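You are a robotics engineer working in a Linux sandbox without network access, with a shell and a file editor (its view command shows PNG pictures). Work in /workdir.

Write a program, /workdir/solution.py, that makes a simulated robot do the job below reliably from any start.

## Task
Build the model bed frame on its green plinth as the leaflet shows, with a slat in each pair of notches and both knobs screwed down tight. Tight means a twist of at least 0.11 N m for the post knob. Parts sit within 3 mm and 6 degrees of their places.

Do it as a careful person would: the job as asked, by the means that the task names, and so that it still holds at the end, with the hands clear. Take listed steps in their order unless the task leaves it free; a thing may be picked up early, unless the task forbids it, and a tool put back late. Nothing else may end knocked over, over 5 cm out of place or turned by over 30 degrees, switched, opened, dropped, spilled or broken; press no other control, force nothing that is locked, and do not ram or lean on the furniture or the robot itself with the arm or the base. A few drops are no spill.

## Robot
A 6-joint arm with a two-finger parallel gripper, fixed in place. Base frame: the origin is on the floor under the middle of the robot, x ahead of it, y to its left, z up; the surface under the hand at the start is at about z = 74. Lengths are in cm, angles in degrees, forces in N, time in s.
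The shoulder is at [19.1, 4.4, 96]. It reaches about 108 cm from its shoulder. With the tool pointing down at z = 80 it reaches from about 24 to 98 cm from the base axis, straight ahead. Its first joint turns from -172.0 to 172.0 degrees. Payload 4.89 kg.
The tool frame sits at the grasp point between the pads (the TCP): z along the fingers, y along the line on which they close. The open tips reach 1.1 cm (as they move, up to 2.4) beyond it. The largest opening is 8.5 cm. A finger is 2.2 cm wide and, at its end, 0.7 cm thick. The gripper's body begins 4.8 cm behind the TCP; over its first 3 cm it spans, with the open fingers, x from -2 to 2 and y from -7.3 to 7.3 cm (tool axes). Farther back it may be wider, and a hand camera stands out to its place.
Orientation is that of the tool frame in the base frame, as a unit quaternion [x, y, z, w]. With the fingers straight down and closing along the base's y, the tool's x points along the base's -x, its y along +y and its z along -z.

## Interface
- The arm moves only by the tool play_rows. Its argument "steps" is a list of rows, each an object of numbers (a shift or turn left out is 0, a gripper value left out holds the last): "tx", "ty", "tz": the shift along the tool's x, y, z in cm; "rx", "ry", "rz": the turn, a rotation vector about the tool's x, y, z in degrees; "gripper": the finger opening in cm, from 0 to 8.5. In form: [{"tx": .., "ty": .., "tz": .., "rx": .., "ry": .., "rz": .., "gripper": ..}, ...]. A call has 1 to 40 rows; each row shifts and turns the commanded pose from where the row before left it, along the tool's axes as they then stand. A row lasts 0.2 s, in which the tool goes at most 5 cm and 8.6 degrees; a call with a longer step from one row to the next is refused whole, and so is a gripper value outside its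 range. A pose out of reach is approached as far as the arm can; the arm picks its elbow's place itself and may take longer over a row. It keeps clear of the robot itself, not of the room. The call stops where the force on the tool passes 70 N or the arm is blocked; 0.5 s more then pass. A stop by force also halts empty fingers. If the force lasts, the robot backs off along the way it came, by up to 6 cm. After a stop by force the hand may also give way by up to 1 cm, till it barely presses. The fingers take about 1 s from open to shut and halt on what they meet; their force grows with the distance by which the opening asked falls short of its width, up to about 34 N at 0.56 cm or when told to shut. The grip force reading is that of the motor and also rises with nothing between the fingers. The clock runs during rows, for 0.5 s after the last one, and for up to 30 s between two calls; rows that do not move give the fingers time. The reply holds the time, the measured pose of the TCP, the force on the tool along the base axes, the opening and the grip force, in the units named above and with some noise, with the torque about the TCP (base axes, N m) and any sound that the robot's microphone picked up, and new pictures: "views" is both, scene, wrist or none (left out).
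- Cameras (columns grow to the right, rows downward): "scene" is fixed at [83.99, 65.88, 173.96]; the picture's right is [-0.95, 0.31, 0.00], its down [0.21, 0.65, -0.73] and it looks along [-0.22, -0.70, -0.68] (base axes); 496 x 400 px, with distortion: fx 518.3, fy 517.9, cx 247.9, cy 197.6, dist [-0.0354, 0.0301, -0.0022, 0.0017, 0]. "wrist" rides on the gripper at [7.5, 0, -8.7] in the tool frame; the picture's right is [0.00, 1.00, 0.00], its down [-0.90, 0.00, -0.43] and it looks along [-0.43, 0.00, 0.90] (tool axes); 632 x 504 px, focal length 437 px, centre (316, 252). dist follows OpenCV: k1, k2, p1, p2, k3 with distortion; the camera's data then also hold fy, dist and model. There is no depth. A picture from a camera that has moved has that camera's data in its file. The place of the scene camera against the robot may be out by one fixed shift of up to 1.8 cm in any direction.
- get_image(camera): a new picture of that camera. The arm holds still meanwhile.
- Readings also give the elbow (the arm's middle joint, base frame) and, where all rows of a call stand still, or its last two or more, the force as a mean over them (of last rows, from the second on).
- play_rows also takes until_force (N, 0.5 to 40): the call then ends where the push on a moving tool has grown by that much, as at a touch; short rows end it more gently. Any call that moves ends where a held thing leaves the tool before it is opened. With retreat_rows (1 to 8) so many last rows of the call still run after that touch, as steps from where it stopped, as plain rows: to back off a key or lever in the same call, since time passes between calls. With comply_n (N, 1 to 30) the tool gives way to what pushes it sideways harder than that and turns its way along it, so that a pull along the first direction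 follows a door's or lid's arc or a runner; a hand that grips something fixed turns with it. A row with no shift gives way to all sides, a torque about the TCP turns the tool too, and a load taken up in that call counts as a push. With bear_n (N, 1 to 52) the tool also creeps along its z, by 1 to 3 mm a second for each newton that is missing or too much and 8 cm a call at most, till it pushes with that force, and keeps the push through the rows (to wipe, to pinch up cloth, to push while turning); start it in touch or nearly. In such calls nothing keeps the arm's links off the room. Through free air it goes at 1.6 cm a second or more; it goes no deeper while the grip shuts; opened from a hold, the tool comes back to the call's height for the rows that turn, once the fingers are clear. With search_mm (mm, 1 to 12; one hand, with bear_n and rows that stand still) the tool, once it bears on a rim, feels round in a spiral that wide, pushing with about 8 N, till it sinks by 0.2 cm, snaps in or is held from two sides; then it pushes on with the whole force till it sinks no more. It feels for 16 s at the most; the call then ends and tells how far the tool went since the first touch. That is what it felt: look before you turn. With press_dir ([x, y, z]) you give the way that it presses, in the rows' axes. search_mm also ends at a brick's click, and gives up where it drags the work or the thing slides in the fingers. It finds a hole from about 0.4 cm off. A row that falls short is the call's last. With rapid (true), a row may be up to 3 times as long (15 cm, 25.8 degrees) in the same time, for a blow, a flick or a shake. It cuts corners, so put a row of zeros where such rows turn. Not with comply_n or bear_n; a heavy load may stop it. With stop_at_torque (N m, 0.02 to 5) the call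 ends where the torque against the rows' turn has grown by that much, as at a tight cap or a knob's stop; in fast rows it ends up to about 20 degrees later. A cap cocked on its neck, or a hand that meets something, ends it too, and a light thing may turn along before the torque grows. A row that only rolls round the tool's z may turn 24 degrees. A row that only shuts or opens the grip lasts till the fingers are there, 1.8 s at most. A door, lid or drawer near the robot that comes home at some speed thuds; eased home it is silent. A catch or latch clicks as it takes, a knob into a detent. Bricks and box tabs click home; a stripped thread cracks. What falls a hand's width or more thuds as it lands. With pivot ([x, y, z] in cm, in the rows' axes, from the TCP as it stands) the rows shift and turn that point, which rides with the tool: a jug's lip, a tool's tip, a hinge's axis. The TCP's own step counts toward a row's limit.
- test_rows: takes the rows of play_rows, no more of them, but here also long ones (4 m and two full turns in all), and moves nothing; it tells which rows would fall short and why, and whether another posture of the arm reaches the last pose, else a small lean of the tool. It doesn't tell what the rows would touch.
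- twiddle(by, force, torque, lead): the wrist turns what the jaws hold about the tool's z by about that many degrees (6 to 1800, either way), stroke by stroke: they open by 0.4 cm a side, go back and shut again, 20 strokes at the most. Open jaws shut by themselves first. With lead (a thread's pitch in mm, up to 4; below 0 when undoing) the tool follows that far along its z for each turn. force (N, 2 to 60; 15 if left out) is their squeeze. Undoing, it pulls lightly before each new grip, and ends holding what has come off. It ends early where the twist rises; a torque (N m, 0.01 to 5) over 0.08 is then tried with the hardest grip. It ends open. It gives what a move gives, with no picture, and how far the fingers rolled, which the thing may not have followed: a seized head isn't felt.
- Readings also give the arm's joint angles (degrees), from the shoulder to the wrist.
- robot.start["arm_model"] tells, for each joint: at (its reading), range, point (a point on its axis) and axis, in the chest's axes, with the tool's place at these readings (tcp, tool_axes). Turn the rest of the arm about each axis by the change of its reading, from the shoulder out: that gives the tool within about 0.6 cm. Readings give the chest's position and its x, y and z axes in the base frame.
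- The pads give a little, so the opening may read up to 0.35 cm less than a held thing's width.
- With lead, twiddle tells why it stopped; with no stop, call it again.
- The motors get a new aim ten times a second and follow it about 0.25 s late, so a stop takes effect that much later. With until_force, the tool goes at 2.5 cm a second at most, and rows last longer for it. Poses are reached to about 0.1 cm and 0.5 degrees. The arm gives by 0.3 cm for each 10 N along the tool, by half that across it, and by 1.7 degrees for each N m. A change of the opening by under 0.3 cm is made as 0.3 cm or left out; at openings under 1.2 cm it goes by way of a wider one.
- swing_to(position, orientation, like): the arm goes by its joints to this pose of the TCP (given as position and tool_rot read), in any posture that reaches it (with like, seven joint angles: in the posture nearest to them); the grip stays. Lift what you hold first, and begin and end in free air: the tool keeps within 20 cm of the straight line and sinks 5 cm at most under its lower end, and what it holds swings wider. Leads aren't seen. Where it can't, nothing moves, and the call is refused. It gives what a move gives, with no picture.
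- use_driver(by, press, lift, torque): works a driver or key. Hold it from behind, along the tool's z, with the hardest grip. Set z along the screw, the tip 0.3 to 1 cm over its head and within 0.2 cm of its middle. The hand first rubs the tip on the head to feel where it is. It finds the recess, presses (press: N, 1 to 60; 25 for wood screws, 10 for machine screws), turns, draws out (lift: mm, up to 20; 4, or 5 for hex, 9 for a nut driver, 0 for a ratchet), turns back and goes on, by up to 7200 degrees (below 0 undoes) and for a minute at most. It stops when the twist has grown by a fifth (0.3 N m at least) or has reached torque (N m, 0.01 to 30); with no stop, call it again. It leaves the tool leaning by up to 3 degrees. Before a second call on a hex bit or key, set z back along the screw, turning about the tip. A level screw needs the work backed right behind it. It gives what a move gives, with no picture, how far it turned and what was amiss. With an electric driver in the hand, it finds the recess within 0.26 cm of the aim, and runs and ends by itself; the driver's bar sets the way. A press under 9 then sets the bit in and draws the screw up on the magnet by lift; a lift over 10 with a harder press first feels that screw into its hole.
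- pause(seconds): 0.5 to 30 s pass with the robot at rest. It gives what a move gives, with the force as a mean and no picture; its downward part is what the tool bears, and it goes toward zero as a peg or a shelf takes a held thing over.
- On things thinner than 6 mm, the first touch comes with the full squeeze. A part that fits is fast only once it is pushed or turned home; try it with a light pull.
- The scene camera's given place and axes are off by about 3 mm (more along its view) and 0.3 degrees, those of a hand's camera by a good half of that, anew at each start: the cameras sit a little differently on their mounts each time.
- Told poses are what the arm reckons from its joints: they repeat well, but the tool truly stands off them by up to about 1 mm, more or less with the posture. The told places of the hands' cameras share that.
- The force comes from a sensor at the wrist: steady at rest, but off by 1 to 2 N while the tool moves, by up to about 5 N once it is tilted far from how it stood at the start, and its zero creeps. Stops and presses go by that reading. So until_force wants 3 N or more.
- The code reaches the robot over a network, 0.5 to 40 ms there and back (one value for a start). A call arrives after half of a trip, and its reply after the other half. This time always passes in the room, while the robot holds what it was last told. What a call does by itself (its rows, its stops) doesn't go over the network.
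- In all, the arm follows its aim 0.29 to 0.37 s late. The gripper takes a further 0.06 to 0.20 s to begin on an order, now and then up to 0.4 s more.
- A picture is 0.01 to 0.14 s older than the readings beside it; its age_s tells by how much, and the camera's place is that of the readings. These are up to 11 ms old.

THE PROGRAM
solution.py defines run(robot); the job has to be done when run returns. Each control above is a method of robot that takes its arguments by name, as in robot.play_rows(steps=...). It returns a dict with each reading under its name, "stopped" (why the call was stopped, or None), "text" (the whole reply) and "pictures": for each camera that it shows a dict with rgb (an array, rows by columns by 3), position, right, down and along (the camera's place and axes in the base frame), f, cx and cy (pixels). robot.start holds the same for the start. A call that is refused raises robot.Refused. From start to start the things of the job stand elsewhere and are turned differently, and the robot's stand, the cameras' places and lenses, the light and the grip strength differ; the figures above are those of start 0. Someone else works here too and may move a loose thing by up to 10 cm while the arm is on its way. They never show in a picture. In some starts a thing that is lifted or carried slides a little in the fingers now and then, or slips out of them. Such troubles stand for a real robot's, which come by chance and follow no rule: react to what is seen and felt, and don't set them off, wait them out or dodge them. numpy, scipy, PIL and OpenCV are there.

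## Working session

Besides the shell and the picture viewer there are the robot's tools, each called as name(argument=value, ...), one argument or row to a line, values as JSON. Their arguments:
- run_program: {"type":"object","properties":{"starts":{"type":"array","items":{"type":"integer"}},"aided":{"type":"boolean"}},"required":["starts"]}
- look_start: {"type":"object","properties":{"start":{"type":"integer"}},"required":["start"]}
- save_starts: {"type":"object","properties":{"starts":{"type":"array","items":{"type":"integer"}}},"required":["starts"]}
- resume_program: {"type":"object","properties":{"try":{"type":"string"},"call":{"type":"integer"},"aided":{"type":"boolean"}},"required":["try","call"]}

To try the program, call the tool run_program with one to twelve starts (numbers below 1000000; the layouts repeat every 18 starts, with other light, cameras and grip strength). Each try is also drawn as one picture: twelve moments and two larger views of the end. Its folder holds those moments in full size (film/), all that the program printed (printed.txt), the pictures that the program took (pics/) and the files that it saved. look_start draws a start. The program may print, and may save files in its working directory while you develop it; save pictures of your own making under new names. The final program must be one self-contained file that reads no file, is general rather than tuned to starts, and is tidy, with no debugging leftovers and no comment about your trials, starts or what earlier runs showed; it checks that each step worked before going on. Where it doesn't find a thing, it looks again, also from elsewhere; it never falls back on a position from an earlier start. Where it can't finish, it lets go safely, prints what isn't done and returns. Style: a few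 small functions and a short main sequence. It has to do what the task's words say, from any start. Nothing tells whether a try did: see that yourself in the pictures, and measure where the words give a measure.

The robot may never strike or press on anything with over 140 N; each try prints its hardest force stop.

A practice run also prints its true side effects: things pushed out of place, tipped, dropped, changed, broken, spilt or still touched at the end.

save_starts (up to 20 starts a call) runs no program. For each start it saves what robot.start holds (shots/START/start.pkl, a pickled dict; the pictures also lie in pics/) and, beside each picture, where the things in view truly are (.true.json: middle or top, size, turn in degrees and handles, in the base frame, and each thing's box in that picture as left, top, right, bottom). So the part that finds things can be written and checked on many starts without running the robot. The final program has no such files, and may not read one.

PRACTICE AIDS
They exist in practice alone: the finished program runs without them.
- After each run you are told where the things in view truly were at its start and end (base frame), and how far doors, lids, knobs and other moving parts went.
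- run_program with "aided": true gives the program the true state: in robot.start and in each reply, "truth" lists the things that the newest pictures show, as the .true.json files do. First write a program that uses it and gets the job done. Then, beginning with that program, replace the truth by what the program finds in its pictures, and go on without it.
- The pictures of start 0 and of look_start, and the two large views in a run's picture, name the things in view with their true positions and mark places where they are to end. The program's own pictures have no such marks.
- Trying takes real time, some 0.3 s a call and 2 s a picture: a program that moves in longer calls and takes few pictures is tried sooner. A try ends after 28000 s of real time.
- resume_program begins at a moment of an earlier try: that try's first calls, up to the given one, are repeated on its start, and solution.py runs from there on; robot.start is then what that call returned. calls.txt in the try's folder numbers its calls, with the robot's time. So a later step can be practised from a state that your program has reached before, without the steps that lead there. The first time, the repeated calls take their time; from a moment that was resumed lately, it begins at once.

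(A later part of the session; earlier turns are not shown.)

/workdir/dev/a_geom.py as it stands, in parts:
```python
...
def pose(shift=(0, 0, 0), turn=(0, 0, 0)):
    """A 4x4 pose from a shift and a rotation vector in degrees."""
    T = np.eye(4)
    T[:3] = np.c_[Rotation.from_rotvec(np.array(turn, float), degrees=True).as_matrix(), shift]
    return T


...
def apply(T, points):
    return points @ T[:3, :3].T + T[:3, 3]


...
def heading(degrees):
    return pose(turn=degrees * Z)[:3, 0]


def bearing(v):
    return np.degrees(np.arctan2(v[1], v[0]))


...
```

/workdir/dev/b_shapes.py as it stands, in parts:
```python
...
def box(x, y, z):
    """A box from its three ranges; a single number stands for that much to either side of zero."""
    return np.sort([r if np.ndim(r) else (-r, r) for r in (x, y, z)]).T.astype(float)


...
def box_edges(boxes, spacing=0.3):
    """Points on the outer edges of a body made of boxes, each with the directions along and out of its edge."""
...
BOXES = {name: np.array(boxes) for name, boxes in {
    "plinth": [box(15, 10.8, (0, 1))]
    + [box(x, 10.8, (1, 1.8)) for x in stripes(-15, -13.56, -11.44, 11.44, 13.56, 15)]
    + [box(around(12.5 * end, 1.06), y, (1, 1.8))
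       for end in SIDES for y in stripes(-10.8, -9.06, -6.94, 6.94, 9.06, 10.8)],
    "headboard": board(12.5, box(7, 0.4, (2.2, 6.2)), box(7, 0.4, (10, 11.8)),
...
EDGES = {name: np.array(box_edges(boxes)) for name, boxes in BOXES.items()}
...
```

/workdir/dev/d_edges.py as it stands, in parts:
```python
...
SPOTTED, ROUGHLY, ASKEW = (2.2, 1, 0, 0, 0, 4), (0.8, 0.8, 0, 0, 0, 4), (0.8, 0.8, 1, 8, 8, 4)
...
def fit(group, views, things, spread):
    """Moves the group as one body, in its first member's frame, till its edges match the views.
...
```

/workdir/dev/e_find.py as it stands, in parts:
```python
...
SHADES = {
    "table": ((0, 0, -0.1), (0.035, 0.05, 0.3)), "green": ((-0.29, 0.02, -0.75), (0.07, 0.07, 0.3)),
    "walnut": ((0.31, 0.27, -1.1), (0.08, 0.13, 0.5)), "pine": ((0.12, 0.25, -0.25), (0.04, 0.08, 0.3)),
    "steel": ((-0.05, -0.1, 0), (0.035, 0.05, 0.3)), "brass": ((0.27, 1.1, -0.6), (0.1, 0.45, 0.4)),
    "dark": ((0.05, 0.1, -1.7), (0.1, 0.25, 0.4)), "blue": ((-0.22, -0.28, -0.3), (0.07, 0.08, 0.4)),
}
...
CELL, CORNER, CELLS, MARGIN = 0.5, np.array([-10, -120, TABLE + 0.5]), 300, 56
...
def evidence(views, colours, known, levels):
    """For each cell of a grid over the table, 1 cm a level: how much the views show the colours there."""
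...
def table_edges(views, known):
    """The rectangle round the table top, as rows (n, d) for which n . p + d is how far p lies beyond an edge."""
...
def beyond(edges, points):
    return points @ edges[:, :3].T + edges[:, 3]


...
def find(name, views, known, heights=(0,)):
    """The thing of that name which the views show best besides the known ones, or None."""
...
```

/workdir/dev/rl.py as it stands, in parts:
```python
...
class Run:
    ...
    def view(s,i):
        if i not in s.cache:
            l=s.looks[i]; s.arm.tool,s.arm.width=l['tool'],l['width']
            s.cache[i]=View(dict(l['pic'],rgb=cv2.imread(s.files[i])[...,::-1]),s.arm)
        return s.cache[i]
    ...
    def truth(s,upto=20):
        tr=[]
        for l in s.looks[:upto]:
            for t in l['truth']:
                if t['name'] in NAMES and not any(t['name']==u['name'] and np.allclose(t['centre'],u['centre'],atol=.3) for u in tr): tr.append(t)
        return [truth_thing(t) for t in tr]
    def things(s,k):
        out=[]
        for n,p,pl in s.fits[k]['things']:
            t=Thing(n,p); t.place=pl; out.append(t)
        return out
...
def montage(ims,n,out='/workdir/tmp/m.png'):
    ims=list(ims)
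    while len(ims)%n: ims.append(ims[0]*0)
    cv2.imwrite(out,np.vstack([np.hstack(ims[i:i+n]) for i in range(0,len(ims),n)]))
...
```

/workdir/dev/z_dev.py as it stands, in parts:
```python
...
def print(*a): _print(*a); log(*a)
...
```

View /workdir/tmp/m.png

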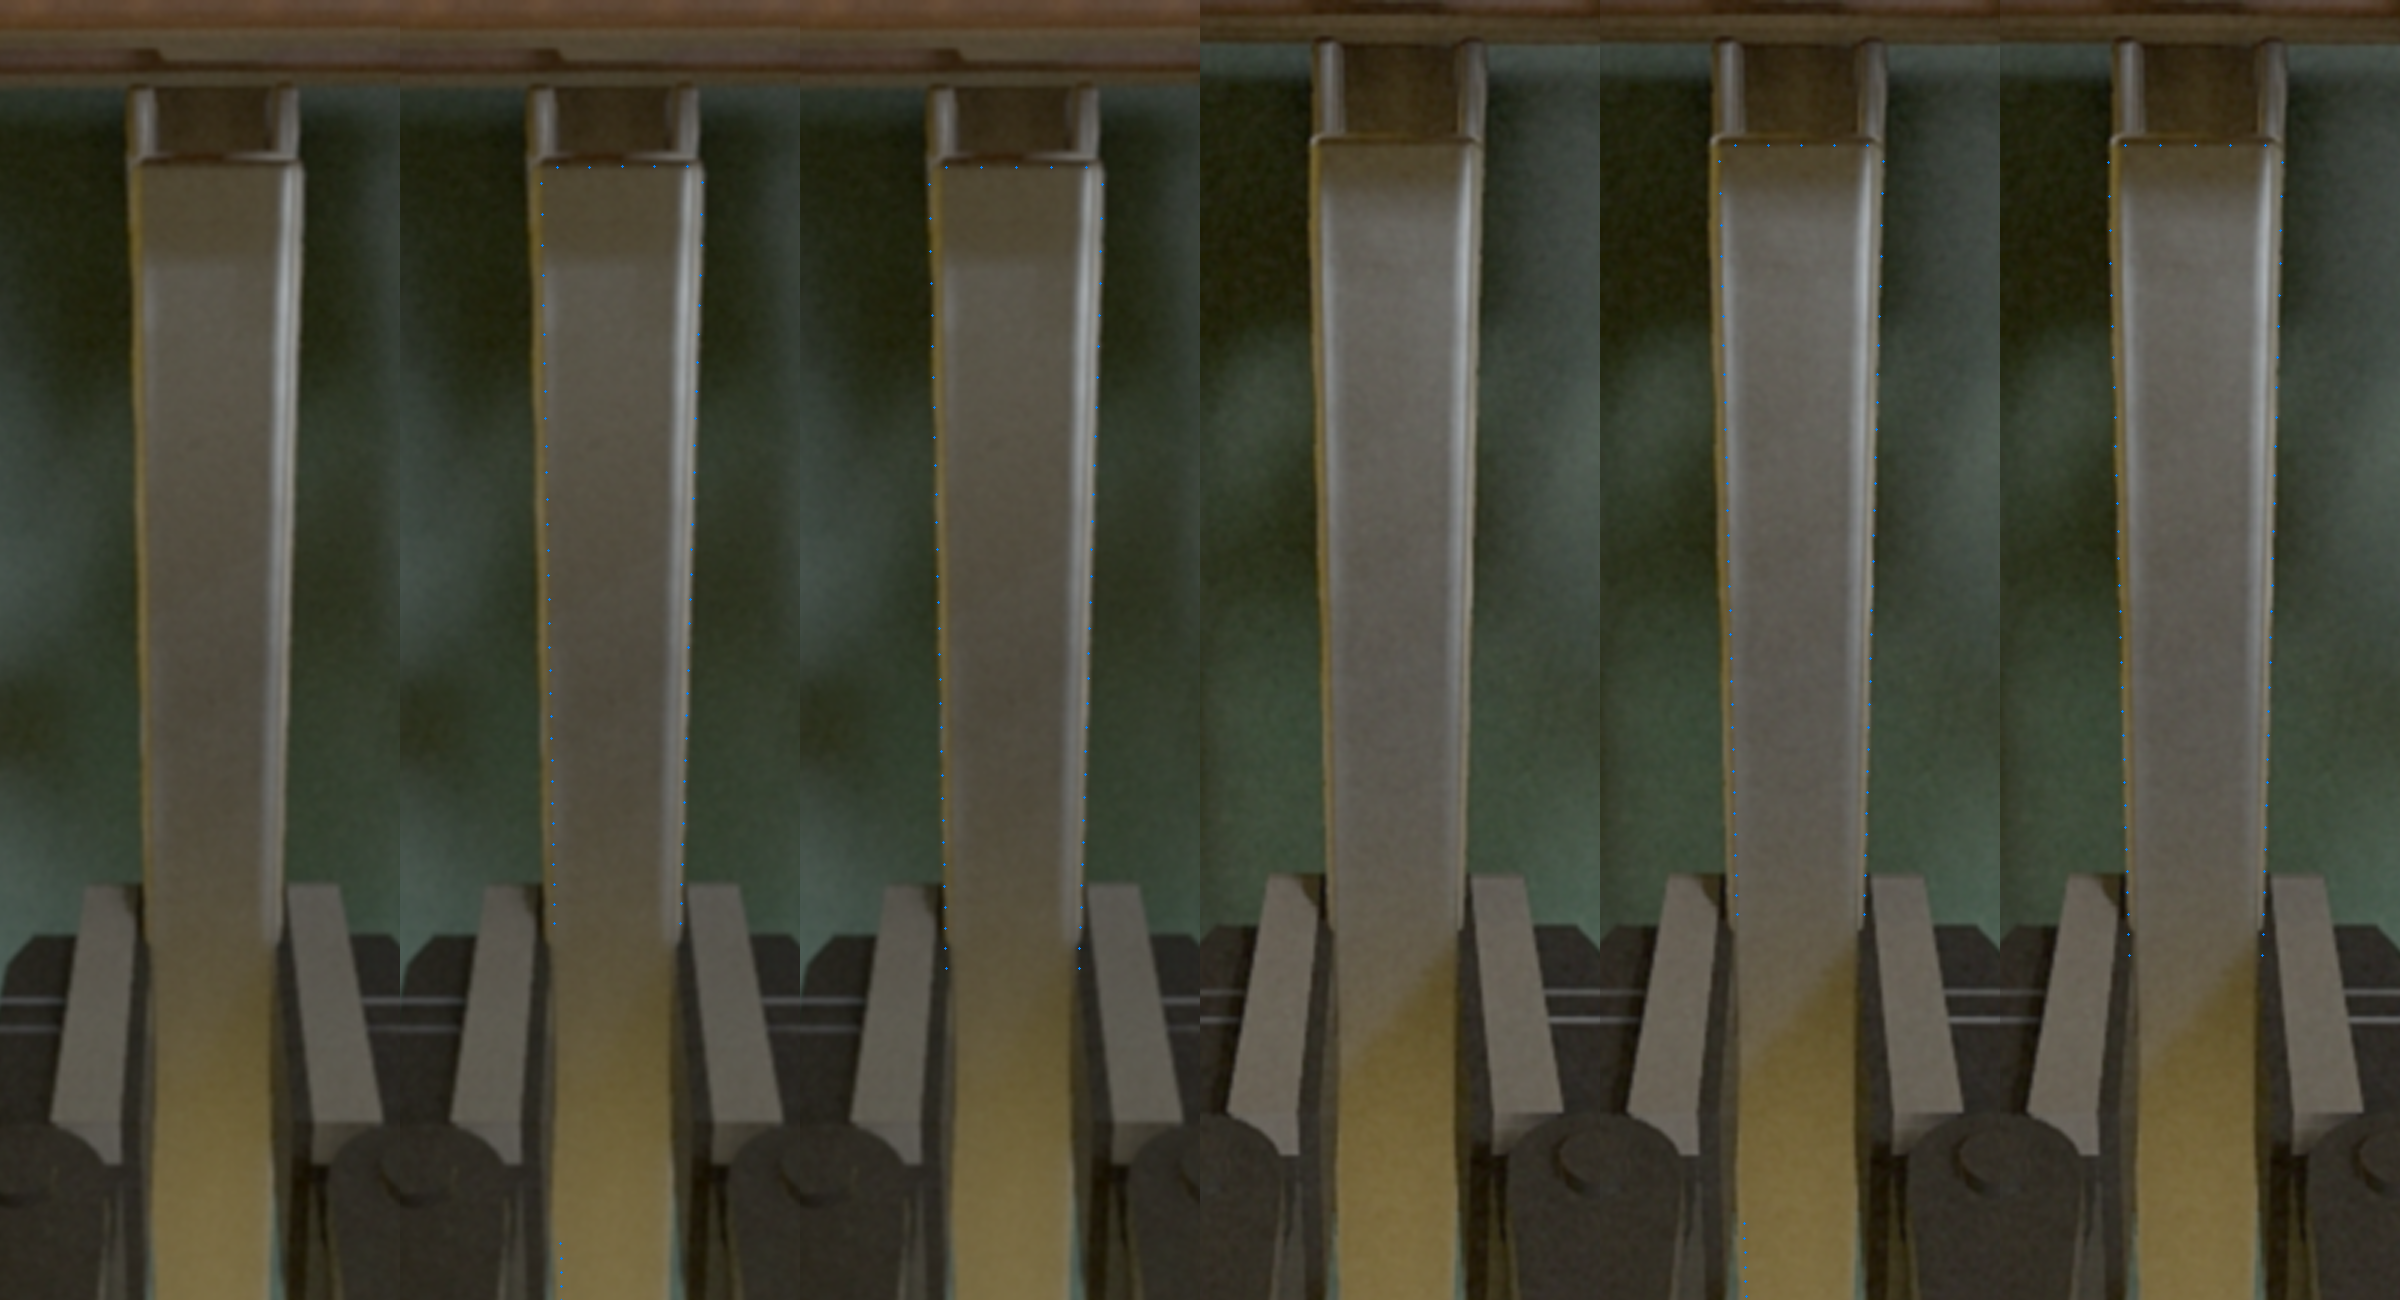

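```bash
cd /workdir; cat > tmp/h2.py <<'E'
from rl import *
import util
L=util.L
def mixed(a,b=None,bottom=True):
    E=np.array(box_edges(BOXES['beam']))
    long=E[abs(E[:,1,0])>.5]
    if not bottom: long=long[long[:,0,2]>1.5]
    R=np.array(box_edges(np.array([box(12-a,.55,(0,1.6))]),0.1)); R=R[(R[:,0,2]>1.599)&(abs(R[:,1,1])>.5)]*[[1],[1],[0]]
    return np.vstack([long,R])
def rim(a,w):
    E=np.array(box_edges(np.array([box(12-a,w,(0,1.6))]),0.2)); return E[E[:,0,2]>1.599]*[[1],[1],[0]]
variants={'old':np.array(box_edges(BOXES['beam'])),'mixed':mixed(.09),'mixedtop':mixed(.09,bottom=False),'rim.6':rim(.09,.6),'rim.555':rim(.09,.555)}
cases=[]
for d in sorted(glob.glob('/workdir/runs/02[02]_*')):
    r=Run(d.split('/')[-1]); first=True
    for k,f in enumerate(r.fits):
        if len(f['group'])==1 and f['things'][f['group'][0]][0]=='beam' and f['why'][0]!='find':
            tr=[t for t in r.looks[f['views'][0]]['truth'] if t['name']=='center beam']
            if not tr: continue
            tr=tr[0]
            if f['kind']=='ROUGHLY' and f['why'][0]=='take': cases.append(('ROUGHLY',r,k,tr)); first=True
            if f['kind']=='AS_GRIPPED' and first and tr['tilt']<2: cases+=[('AS_GRIPPED',r,k,tr),('SLID',r,k,tr)]; first=False
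            if f['kind']=='SEATED' and f['why'][0]=='fit_either': cases+=[('SEATED',r,k,tr),('ASKEW',r,k,tr)]
    cases.append(('survey',r,[r.view(i) for i in range(4,15)],r.truth(15)))
for nm,E in variants.items():
    L.EDGES['beam']=E; res={}
    for kind,r,k,tr in cases:
        if kind=='survey':
            th=r.truth(15); part=[t for t in th if t.name=='beam'][0]; p0=part.pose.copy(); q=fit([part],k,th,ROUGHLY); e=(inv(part.pose)@p0)[:3,3]
        else:
            f=r.fits[k]; th=r.things(k); part=th[f['group'][0]]; q=fit([part],[r.view(i) for i in f['views']],th,globals()[kind]); e=((tr['centre']-apply(part.pose,.8*Z))@part.pose[:3,:3])
        res.setdefault(kind,[]).append([q,*e])
    print(nm)
    for kind,a in res.items(): a=np.array(a); print('  %-10s'%kind,len(a),'q min %.2f mean %.2f'%(a[:,0].min(),a[:,0].mean()),'mean',a[:,1:].mean(0),'rms',np.sqrt((a[:,1:]**2).mean(0)),'max',abs(a[:,1:]).max(0))
E
time ./py tmp/h2.py
```

```text
old
  ROUGHLY    38 q min 0.63 mean 0.73 mean [-0.004  0.006  0.   ] rms [0.096 0.05  0.   ] max [0.244 0.119 0.   ]
  AS_GRIPPED 33 q min 0.63 mean 0.92 mean [-0.016  0.007 -0.11 ] rms [0.077 0.051 0.265] max [0.166 0.107 0.896]
  SLID       33 q min 0.91 mean 0.98 mean [-0.06  -0.004 -0.039] rms [0.233 0.046 0.243] max [0.673 0.109 0.653]
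  SEATED     10 q min 0.84 mean 0.92 mean [-0.028  0.011 -0.014] rms [0.052 0.046 0.032] max [0.09  0.117 0.048]
  ASKEW      10 q min 0.84 mean 0.92 mean [-0.026  0.012  0.008] rms [0.046 0.047 0.048] max [0.094 0.119 0.098]
  survey     14 q min 0.78 mean 0.87 mean [-0.018 -0.023  0.   ] rms [0.081 0.067 0.   ] max [0.187 0.096 0.   ]
mixed
  ROUGHLY    38 q min 0.63 mean 0.74 mean [0.026 0.006 0.   ] rms [0.065 0.05  0.   ] max [0.128 0.119 0.   ]
  AS_GRIPPED 33 q min 0.65 mean 0.92 mean [ 0.003  0.006 -0.11 ] rms [0.084 0.051 0.265] max [0.192 0.106 0.896]
  SLID       33 q min 0.92 mean 0.98 mean [-0.037 -0.005 -0.026] rms [0.284 0.048 0.259] max [0.735 0.109 0.654]
  SEATED     10 q min 0.85 mean 0.91 mean [-0.018  0.011 -0.014] rms [0.062 0.046 0.032] max [0.114 0.117 0.048]
  ASKEW      10 q min 0.84 mean 0.92 mean [-0.006  0.012  0.004] rms [0.056 0.047 0.055] max [0.097 0.12  0.104]
  survey     14 q min 0.77 mean 0.87 mean [-0.023 -0.023  0.   ] rms [0.076 0.067 0.   ] max [0.148 0.096 0.   ]
mixedtop
  ROUGHLY    38 q min 0.63 mean 0.74 mean [0.026 0.002 0.   ] rms [0.065 0.049 0.   ] max [0.128 0.119 0.   ]
  AS_GRIPPED 33 q min 0.65 mean 0.92 mean [ 0.003  0.006 -0.11 ] rms [0.084 0.051 0.265] max [0.192 0.106 0.896]
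  SLID       33 q min 0.92 mean 0.98 mean [-0.037 -0.005 -0.026] rms [0.284 0.048 0.259] max [0.735 0.109 0.654]
  SEATED     10 q min 0.82 mean 0.92 mean [-0.018  0.012 -0.014] rms [0.062 0.046 0.032] max [0.114 0.118 0.048]
  ASKEW      10 q min 0.90 mean 0.95 mean [-0.003  0.029  0.018] rms [0.065 0.059 0.06 ] max [0.102 0.131 0.12 ]
  survey     14 q min 0.86 mean 0.91 mean [-0.023 -0.017  0.   ] rms [0.076 0.08  0.   ] max [0.148 0.12  0.   ]
rim.6
  ROUGHLY    38 q min 0.60 mean 0.72 mean [0.026 0.007 0.   ] rms [0.067 0.051 0.   ] max [0.146 0.12  0.   ]
  AS_GRIPPED 33 q min 0.64 mean 0.92 mean [ 0.001  0.006 -0.11 ] rms [0.082 0.053 0.265] max [0.193 0.108 0.896]
  SLID       33 q min 0.92 mean 0.99 mean [ 0.021 -0.004  0.043] rms [0.19  0.047 0.244] max [0.665 0.109 0.726]
  SEATED     10 q min 0.68 mean 0.79 mean [-0.013  0.012 -0.014] rms [0.066 0.046 0.032] max [0.112 0.113 0.048]
  ASKEW      10 q min 0.78 mean 0.85 mean [-0.024  0.103 -0.013] rms [0.045 0.13  0.064] max [0.072 0.215 0.127]
  survey     14 q min 0.81 mean 0.88 mean [-0.023 -0.02   0.   ] rms [0.075 0.068 0.   ] max [0.147 0.09  0.   ]
rim.555
  ROUGHLY    38 q min 0.82 mean 0.96 mean [ 0.026 -0.012  0.   ] rms [0.065 0.039 0.   ] max [0.128 0.103 0.   ]
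  AS_GRIPPED 33 q min 0.60 mean 0.81 mean [ 0.001  0.002 -0.11 ] rms [0.084 0.042 0.265] max [0.194 0.092 0.896]
  SLID       33 q min 0.87 mean 0.96 mean [ 0.017 -0.005 -0.625] rms [0.283 0.048 0.662] max [0.644 0.108 0.886]
  SEATED     10 q min 0.83 mean 0.95 mean [-0.011  0.008 -0.014] rms [0.067 0.045 0.032] max [0.113 0.111 0.048]
  ASKEW      10 q min 0.88 mean 0.98 mean [0.009 0.026 0.018] rms [0.067 0.054 0.06 ] max [0.128 0.126 0.119]
  survey     14 q min 0.90 mean 0.96 mean [-0.023 -0.02   0.   ] rms [0.075 0.064 0.   ] max [0.148 0.1   0.   ]
real	1m25.044s
user	1m20.510s
sys	0m4.417s
```

```bash
cd /workdir; grep -h "survey" runs/02[12]_*/log.txt | grep -v '#' | awk '{$1="";print}' | sed 's/survey [0-9]* [0-9]*//' | sort | uniq -c | sort -k1 -n | awk '{printf "%s | ", $0} END{print ""}' | cut -c1-3000; grep -v '^#' runs/022_start61/log.txt | grep survey;  grep -v '^#' runs/021_start49/log.txt | grep survey
```

```text
      1   [ 31.5 112.4 87.5 -41.3] |       1   [ 31.9 112.4 87.5 -41.3] |       1   [ 36.8 122.6 83.3 -51.2] |       1   [ 37.1 112.9 82.3 -41.6] |       1   [ 37.1 122.8 83.1 -51.4] |       1   [ 37.4 117.7 83.4 -46.4] |       1   [ 37.6 122.8 82.7 -51.1] |       1   [ 38. 123.5 81.9 -51.8] |       1   [ 41. 127.6 78.1 -56.2] |       1   [ 41. 128.3 78.1 -56.2] |       1   [ 41.4 127.6 77.8 -56.6] |       1   [ 41.4 127.6 78.1 -56.6] |       1   [ 41.5 127.8 77.6 -56.8] |       1   [ 41.7 112.7 78.4 -41.2] |       1   [ 41.7 117.6 77.6 -46.2] |       1   [ 41.7 118. 78. -46.2] |       1   [ 41.7 118.1 77.5 -46.4] |       1   [ 41.9 118. 78. -46.2] |       1   [ 41.9 122.6 78.2 -51.1] |       1   [ 42.2 122.9 77.6 -51.3] |       1   [ 42.3 112.8 77.9 -41.1] |       1   [ 42.5 118.1 77.3 -46.4] |       1   [ 44.2 123.4 82.7 -43.6] |       1   [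 46.5 128.1 73.4 -56.1] |       1   [ 46.5 128.5 73.4 -56.1] |       1   [ 46.7 128. 73.2 -56.3] |       1   [ 47.1 127.7 72.8 -56.3] |       1   [ 47.1 127.7 73.2 -56.3] |       1   [ 47.1 128. 73.2 -56.3] |       1   [ 47.1 128.3 72.8 -56.3] |       1   [ 47.1 128.3 73.2 -56.3] |       1   [ 47.1 128.7 73.2 -56.3] |       1   [ 55.8 129.7 82.2 -47.7] |       1   [ 61.9 131.4 73.2 -44.9] |       1   [ 68.6 136.4 63.7 -33.8] |       1   [ 73.2 -55.9 46.3 127.6] |       1   [ 73.5 -55.9 46.3 127.6] |       1   [ 73.5 -55.9 46.7 127.6] |       1   [ 76.1 142.3 76.7 -42.4] |       1   [ 77. -55.9 42.4 127.5] |       1   [ 77.5 -46.1 42.1 117.5] |       1   [ 77.8 -45.9 41.9 117.6] |       1   [ 77.9 -56.5 42. 127.5] |       1   [ 78. -46.2 42.3 117.3] |       1   [ 78.1 -46. 42.1 117.4] |       1   [ 78.1 -56.2 41.7 127.3] |       1   [ 78.1 -56.6 41.7 127.3] |       1   [ 78.3 -44.7 41.6 117.5] |       1   [ 78.5 -41. 41.7 112.4] |       1   [ 78.5 -45.4 41.9 117.5] |       1   [ 78.5 -56.2 41.7 127.6] |       1   [ 82.6 -40.9 37. 112.3] |       1   [ 83. -50.7 36.2 122.4] |       1   [ 83.2 -51.2 37.2 122.6] |       1   [ 83.3 -27.8 37. 122.6] |       1   [ 83.4 -21.6 36.4 122.7] |       1   [ 83.4 -27.9 36.8 122.7] |       1   [ 83.4 -40.4 36.6 112.5] |       1   [ 83.4 -50.9 36.8 122.7] |       1   [ 83.4 -51.2 37.2 122.6] |       1   [ 83.6 -50.6 36.6 122.8] |       1   [ 83.8 -13.4 37.1 112.8] |       1   [ 83.9 -30.5 35.5 117.1] |       1   [ 83.9 -50.6 36.6 122.8] |       1   [ 84. -50.6 36.6 122.8] |       1   [ 86.3 -22.6 36.4 117. ] |       1   [ 86.5 -37. 35.8 117.2] |       1   [ 87. -41. 32. 112.] |       1   [ 87.3 -41. 31.5 112.1] |       1   [ 87.3 -41. 31.8 112.1] |       1   [ 87.3 -41.3 32.2 112.6] |       1   [ 87.5 -40.9 32. 112. ] |       1   [ 87.7 -41.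 31.5 112.1] |       1   [ 87.7 -41. 31.8 111.7] |       1   [ 87.7 -41.1 31.6 111.8] |       1   [ 87.8 -40.7 30.9 111.8] |       1   [ 87.8 -40.8 31.1 111.8] |       1   [ 87.8 -40.9 31.6 111.8] |       1   [ 90.8 -26.8 42.8 122.7] |       1   [ 91.2 -20.9 41.7 122.7] |       1   [ 93. -41. 26.2 112.4] |       1   [ 93. -41.3 26.5 112.3]
    95.3 survey 1 13 [ 83.4 -21.6  36.4 122.7]
   463.6 survey 5 9 [ 83.4 -27.9  36.8 122.7]
   693.3 survey 5 8 [ 37.6 122.8  82.7 -51.1]
   843.2 survey 5 8 [ 83.6 -50.6  36.6 122.8]
   992.6 survey 5 8 [ 36.8 122.6  83.3 -51.2]
  1142.8 survey 5 8 [ 83.4 -50.9  36.8 122.7]
  1295.0 survey 5 8 [ 83.2 -51.2  37.2 122.6]
  1446.6 survey 5 8 [ 83.9 -50.6  36.6 122.8]
  1600.5 survey 5 8 [ 37.1 122.8  83.1 -51.4]
  1754.9 survey 5 8 [ 83.3 -27.8  37.  122.6]
  1908.8 survey 5 8 [ 83.4 -51.2  37.2 122.6]
  2062.4 survey 5 8 [ 84.  -50.6  36.6 122.8]
   116.1 survey 1 0 [ 68.6 136.4  63.7 -33.8]
```

```bash
cd /workdir; cat > tmp/h3.py <<'E'
from rl import *
ims=[]
def surveys(r):
    idx=[i for i,l in enumerate(r.looks) if 'map_table' in l['why']]
    return [idx[i:i+7] for i in range(0,len(idx),7)]
for run,which in (('022_start61',(0,1,2,3)),('021_start49',(0,1))):
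    r=Run(run); S=surveys(r)
    for w in which:
        if w>=len(S): continue
        V=[r.view(i) for i in S[w]]
        leaf=[t for t in r.things(len(r.fits)-1) if t.name=='leaflet']
        e=evidence(V,'table',leaf,[-.5])[0]
        im=cv2.cvtColor(np.uint8(e.clip(0,1)*255),cv2.COLOR_GRAY2BGR)
        T=table_edges(V,leaf); grid=CORNER+CELL*np.indices((CELLS,CELLS)).T@[X,Y]
        im[abs(beyond(T,grid).max(2))<.3]=(0,0,255)
        print(run,w,-T[:,3].round(1))
        ims.append(im)
        for v in V[:3]: ims.append(cv2.resize(v.rgb[...,::-1].clip(0,255).astype(np.uint8),(300,300)))
montage(ims,8)
E
./py tmp/h3.py
```

```text
022_start61 0 [ 83.4 -21.6  36.4 122.7]
022_start61 1 [ 83.4 -27.9  36.8 122.7]
022_start61 2 [ 37.6 122.8  82.7 -51.1]
022_start61 3 [ 83.6 -50.6  36.6 122.8]
021_start49 0 [ 72.4 161.5  63.7 -33.8]
```

View /workdir/tmp/m.png

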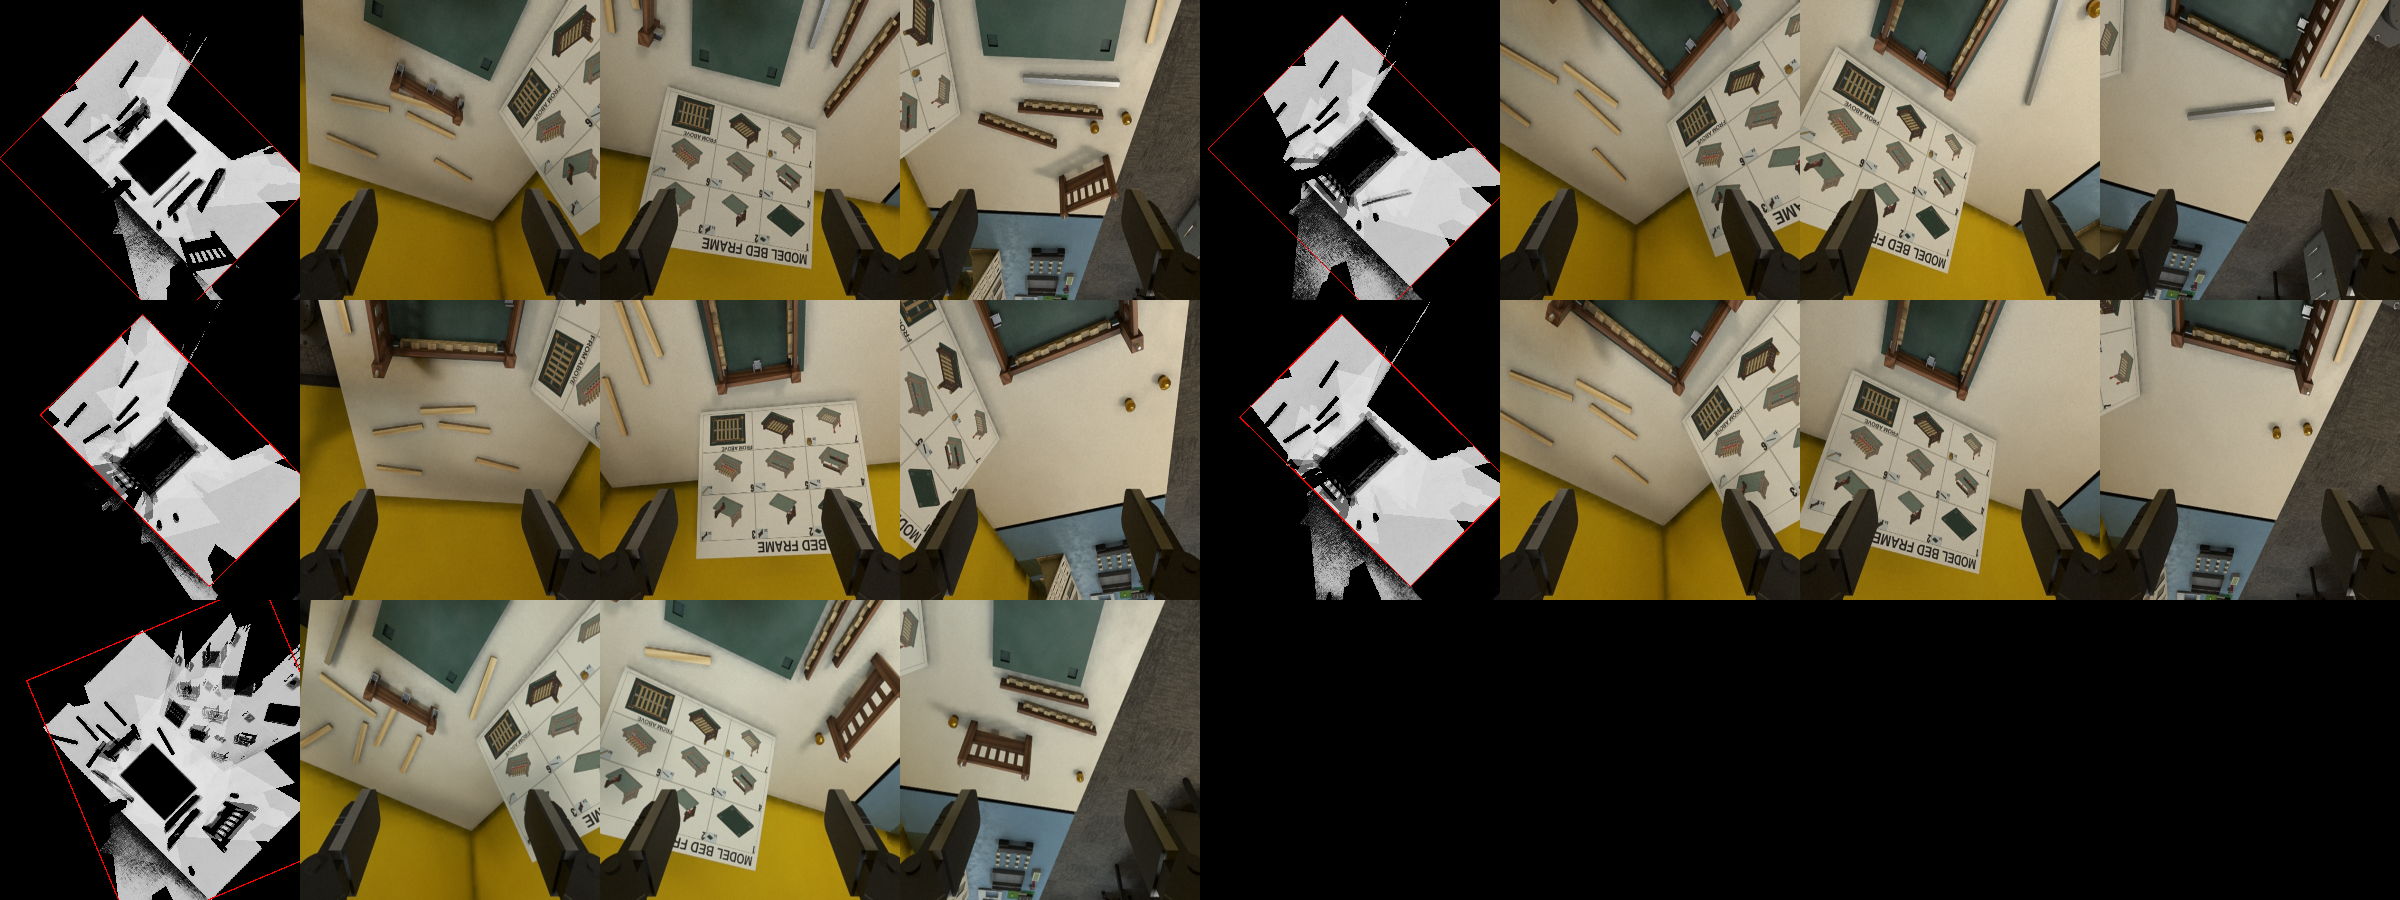

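```bash
cd /workdir; cat > tmp/h4.py <<'E'
from rl import *
import util
L=util.L
def surveys(r):
    idx=[i for i,l in enumerate(r.looks) if 'map_table' in l['why']]
    return [idx[i:i+7] for i in range(0,len(idx)-6,7)]
L.SHADES['floor']=((0,-0.03,-1.15),(0.05,0.08,0.3))
for d in sorted(glob.glob('/workdir/runs/02[12]_*')):
    r=Run(d.split('/')[-1]); out=[]
    leaf=[t for t in r.things(len(r.fits)-1) if t.name=='leaflet']
    if not leaf: leaf=[t for t in r.truth(15) if t.name=='leaflet']
    for S in surveys(r)[:2]:
        V=[r.view(i) for i in S]
        T=table_edges(V,leaf); 
        size=sorted([-(T[0,3]+T[2,3]),-(T[1,3]+T[3,3])]); out.append('%.1f x %.1f a%.1f'%(*size,bearing(T[0])%90))
    print(d[-11:],out)
E
time ./py tmp/h4.py
```

```text
021_start37 ['100.8 x 134.5 a63.7', '99.2 x 120.6 a44.7']
021_start38 ['99.8 x 152.5 a61.9']
021_start39 ['71.7 x 120.1 a45.5']
021_start42 ['71.4 x 119.2 a45.3']
021_start43 ['71.4 x 118.8 a45.0']
021_start44 ['71.1 x 119.3 a45.2']
021_start46 ['71.1 x 119.9 a44.8']
021_start47 ['71.8 x 120.0 a45.3']
021_start48 ['71.4 x 119.4 a45.5']
021_start49 ['71.5 x 120.1 a44.8']
021_start50 ['71.4 x 119.9 a45.0']
021_start51 ['71.7 x 119.5 a45.9']
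022_start55 ['71.8 x 120.0 a44.8', '71.2 x 119.6 a45.2']
022_start56 ['71.1 x 119.1 a45.0', '71.0 x 120.1 a45.2']
022_start57 ['79.8 x 126.9 a49.3', '92.9 x 122.6 a44.8']
022_start59 ['71.4 x 119.9 a45.3', '71.8 x 119.5 a45.0']
022_start60 ['71.8 x 119.9 a45.2', '71.1 x 120.3 a45.2']
022_start61 ['99.7 x 119.9 a45.0', '71.8 x 120.2 a45.0']
022_start62 ['71.1 x 118.8 a45.0', '70.7 x 119.3 a44.8']
022_start64 ['71.4 x 119.1 a45.0', '71.1 x 119.5 a45.2']
022_start65 ['71.4 x 120.1 a45.2', '71.4 x 119.5 a45.0']
022_start66 ['99.3 x 119.9 a45.0', '95.9 x 133.6 a45.5']
real	0m56.227s
user	0m54.375s
sys	0m1.756s
```

```bash
cd /workdir; cat > tmp/h5.py <<'E'
from rl import *
import util
L=util.L
ims=[]
def surveys(r):
    idx=[i for i,l in enumerate(r.looks) if 'map_table' in l['why']]
    return [idx[i:i+7] for i in range(0,len(idx),7)]
L.SHADES['floor']=((0,-0.03,-1.15),(0.05,0.08,0.3))
for run,which in (('022_start61',(0,)),('021_start37',(0,)),('021_start38',(0,)),('022_start57',(0,1)),('022_start66',(0,))):
    r=Run(run); S=surveys(r)
    for w in which:
        V=[r.view(i) for i in S[w]]
        leaf=[t for t in r.things(len(r.fits)-1) if t.name=='leaflet']
        e=evidence(V,'table',leaf,[-.5])[0]
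        im=cv2.cvtColor(np.uint8(e.clip(0,1)*255),cv2.COLOR_GRAY2BGR)
        T=table_edges(V,leaf); grid=CORNER+CELL*np.indices((CELLS,CELLS)).T@[X,Y]
        im[abs(beyond(T,grid).max(2))<.3]=(0,0,255)
        ims.append(im)
        for v in V: ims.append(cv2.resize(v.rgb[...,::-1].clip(0,255).astype(np.uint8),(300,300)))
montage(ims,8)
E
./py tmp/h5.py
```

```text
(no output)
```

View /workdir/tmp/m.png

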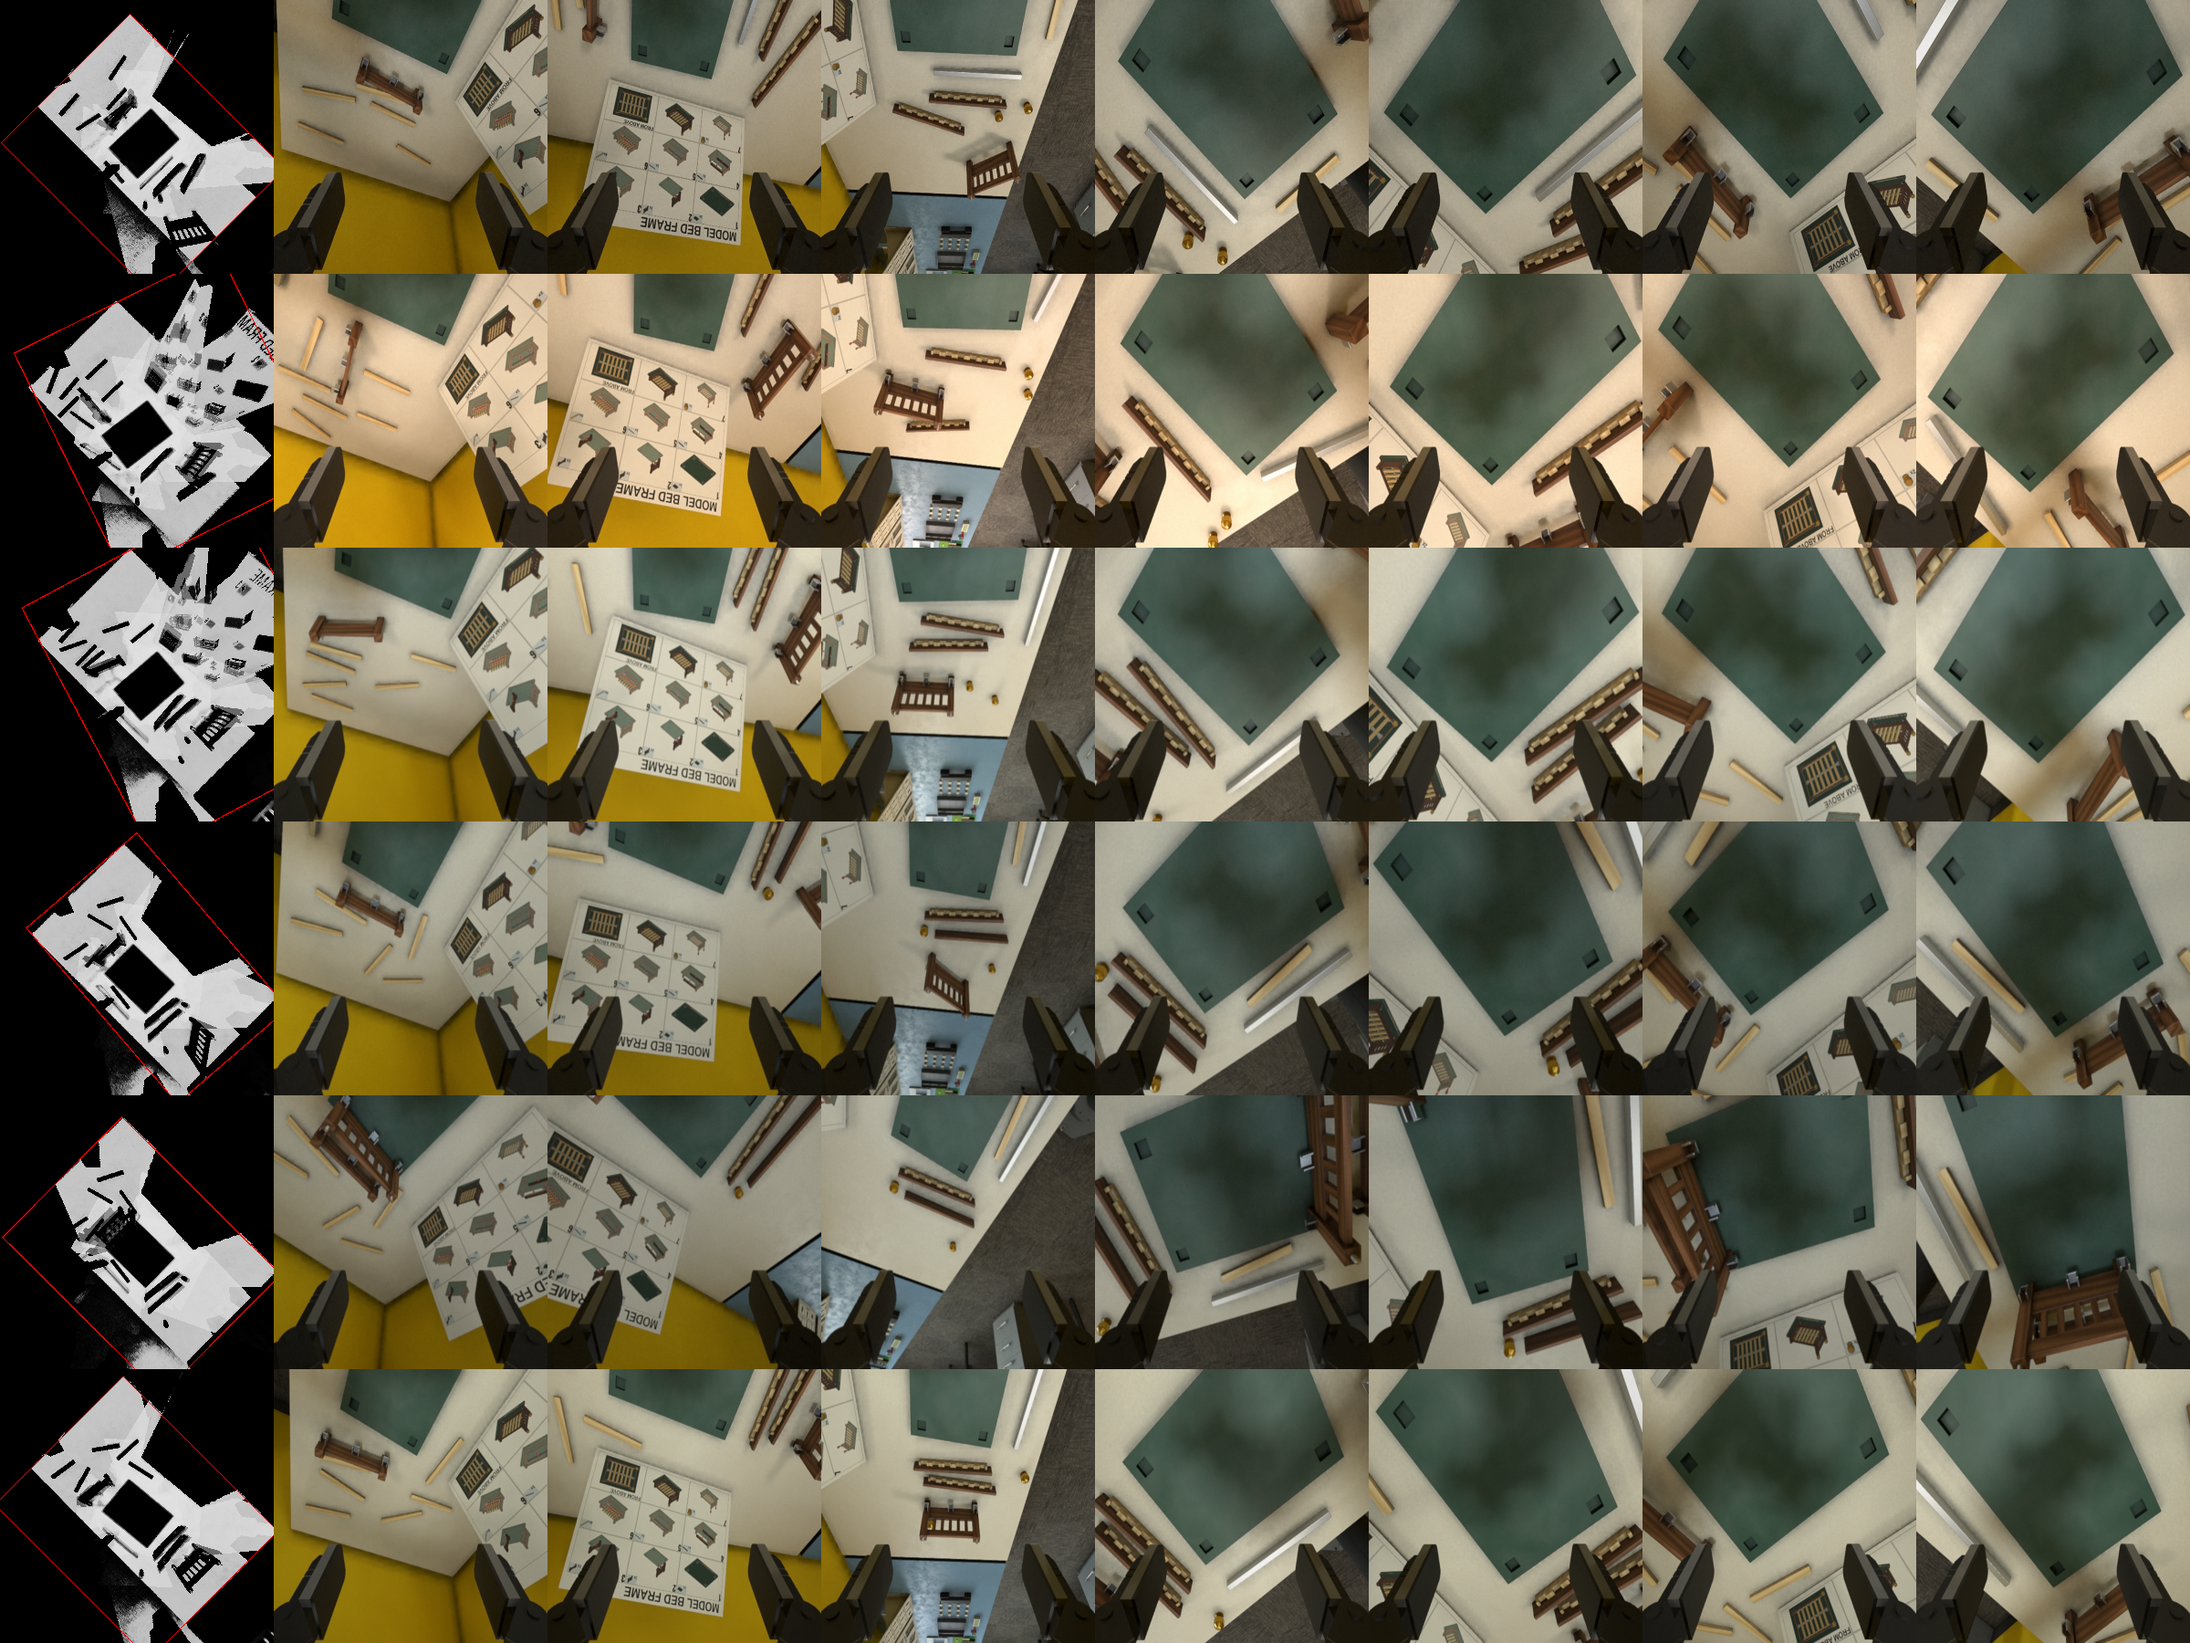

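```bash
cd /workdir; cat > tmp/h4.py <<'E'
from rl import *
import util
L=util.L
def surveys(r):
    idx=[i for i,l in enumerate(r.looks) if 'map_table' in l['why']]
    return [idx[i:i+7] for i in range(0,len(idx)-6,7)]
def table_edges(views, known, col):
    pale = np.uint8(evidence(views, col, known, [-0.5])[0] > 0.6)
    patches = cv2.findContours(cv2.morphologyEx(pale, cv2.MORPH_OPEN, np.ones((5, 5))), cv2.RETR_EXTERNAL,
                               cv2.CHAIN_APPROX_SIMPLE)[0]
    corners = CORNER + CELL * cv2.approxPolyDP(cv2.convexHull(max(patches,key=cv2.contourArea)), 2, True)[:, 0] @ [X, Y]
    longest = max(corners - np.roll(corners, 1, axis=0), key=norm)
    normals = np.array([heading(bearing(longest) + turn) for turn in (0, 90, 180, 270)])
    return np.c_[normals, -(corners @ normals.T).max(0)]
L.SHADES['floor']=((0,-0.03,-1.15),(0.05,0.08,0.3))
for d in sorted(glob.glob('/workdir/runs/02[12]_*')):
    r=Run(d.split('/')[-1]); out=[]
    leaf=[t for t in r.things(len(r.fits)-1) if t.name=='leaflet']
    for S in surveys(r)[:3]:
        V=[r.view(i) for i in S]
        if not leaf: leaf=[find('leaflet',V,r.things(len(r.fits)-1)[:1])]
        for col in ('table green','table green walnut pine steel'):
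            T=table_edges(V,leaf,col); 
            size=sorted([-(T[0,3]+T[2,3]),-(T[1,3]+T[3,3])]); ok=abs(size[0]-71.3)<1.2 and abs(size[1]-119.7)<1.5 and abs(bearing(T[0])%90-45)<1.2
            out.append('ok' if ok else '%.1f x %.1f a%.1f'%(*size,bearing(T[0])%90))
    print(d[-11:],out)
E
time ./py tmp/h4.py
```

```text
021_start37 ['ok', '76.0 x 120.9 a45.0', '77.4 x 120.9 a44.8', '77.8 x 121.3 a44.8']
021_start38 ['77.2 x 141.7 a48.3', '77.6 x 142.6 a48.1']
021_start39 ['ok', 'ok']
021_start42 ['ok', '71.8 x 121.5 a45.2']
021_start43 ['ok', '72.8 x 119.9 a44.8']
021_start44 ['ok', 'ok']
021_start46 ['71.4 x 88.7 a45.0', 'ok']
021_start47 ['ok', 'ok']
021_start48 ['ok', 'ok']
021_start49 ['ok', 'ok']
021_start50 ['ok', 'ok']
021_start51 ['ok', 'ok']
022_start55 ['ok', 'ok', 'ok', '72.7 x 119.9 a45.2', '66.1 x 73.3 a17.5', 'ok']
022_start56 ['ok', 'ok', '67.5 x 78.6 a8.6', 'ok', '66.0 x 70.9 a45.7', 'ok']
022_start57 ['79.8 x 126.9 a49.3', '80.1 x 127.8 a49.1', '92.9 x 122.6 a44.8', '94.0 x 123.3 a44.8', 'ok', 'ok']
022_start59 ['ok', '72.1 x 121.8 a45.2', 'ok', 'ok', 'ok', 'ok']
022_start60 ['ok', '72.1 x 121.6 a45.0', '51.0 x 71.1 a45.4', 'ok', 'ok', 'ok']
022_start61 ['ok', 'ok', '69.8 x 77.1 a14.9', 'ok', 'ok', 'ok']
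022_start62 ['ok', 'ok', 'ok', 'ok', 'ok', 'ok']
022_start64 ['ok', 'ok', '49.9 x 71.3 a45.8', 'ok']
022_start65 ['ok', 'ok', '71.8 x 81.3 a45.0', 'ok']
022_start66 ['ok', '76.1 x 136.5 a47.4', 'ok', '96.5 x 134.0 a45.2', 'ok', 'ok']
real	1m42.806s
user	1m34.629s
sys	0m8.122s
```

```bash
cd /workdir; cat > tmp/h6.py <<'E'
from rl import *
import util
L=util.L
def surveys(r):
    idx=[i for i,l in enumerate(r.looks) if 'map_table' in l['why']]
    return [idx[i:i+7] for i in range(0,len(idx)-6,7)]
def table_edges(views, known, bias=0.3):
    pale = evidence(views, "table green", known, [-0.5])[0]
    cells = CORNER + CELL * np.argwhere(pale > 0.6)[:, ::-1] @ [X, Y]
    best=None
    for turn in np.arange(0,90,.5):
        pass
maps=[]
for d in sorted(glob.glob('/workdir/runs/02[12]_*')):
    r=Run(d.split('/')[-1]); out=[]
    leaf=[t for t in r.things(len(r.fits)-1) if t.name=='leaflet']
    for S in surveys(r)[:3]:
        V=[r.view(i) for i in S]
        if not leaf: leaf=[find('leaflet',V,r.things(len(r.fits)-1)[:1])]
        maps.append((d[-11:],evidence(V,'table',leaf,[-.5])[0],evidence(V,'table green walnut pine',leaf,[-.5])[0],evidence(V,'table',[],[-.5])[0]))
pickle.dump(maps,open('tmp/maps.pkl','wb'))
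montage([cv2.resize(np.uint8(m[1].clip(0,1)*255),(200,200),interpolation=cv2.INTER_AREA) for m in maps],10)
E
time ./py tmp/h6.py
```

```text
real	1m32.347s
user	1m26.720s
sys	0m5.585s
```

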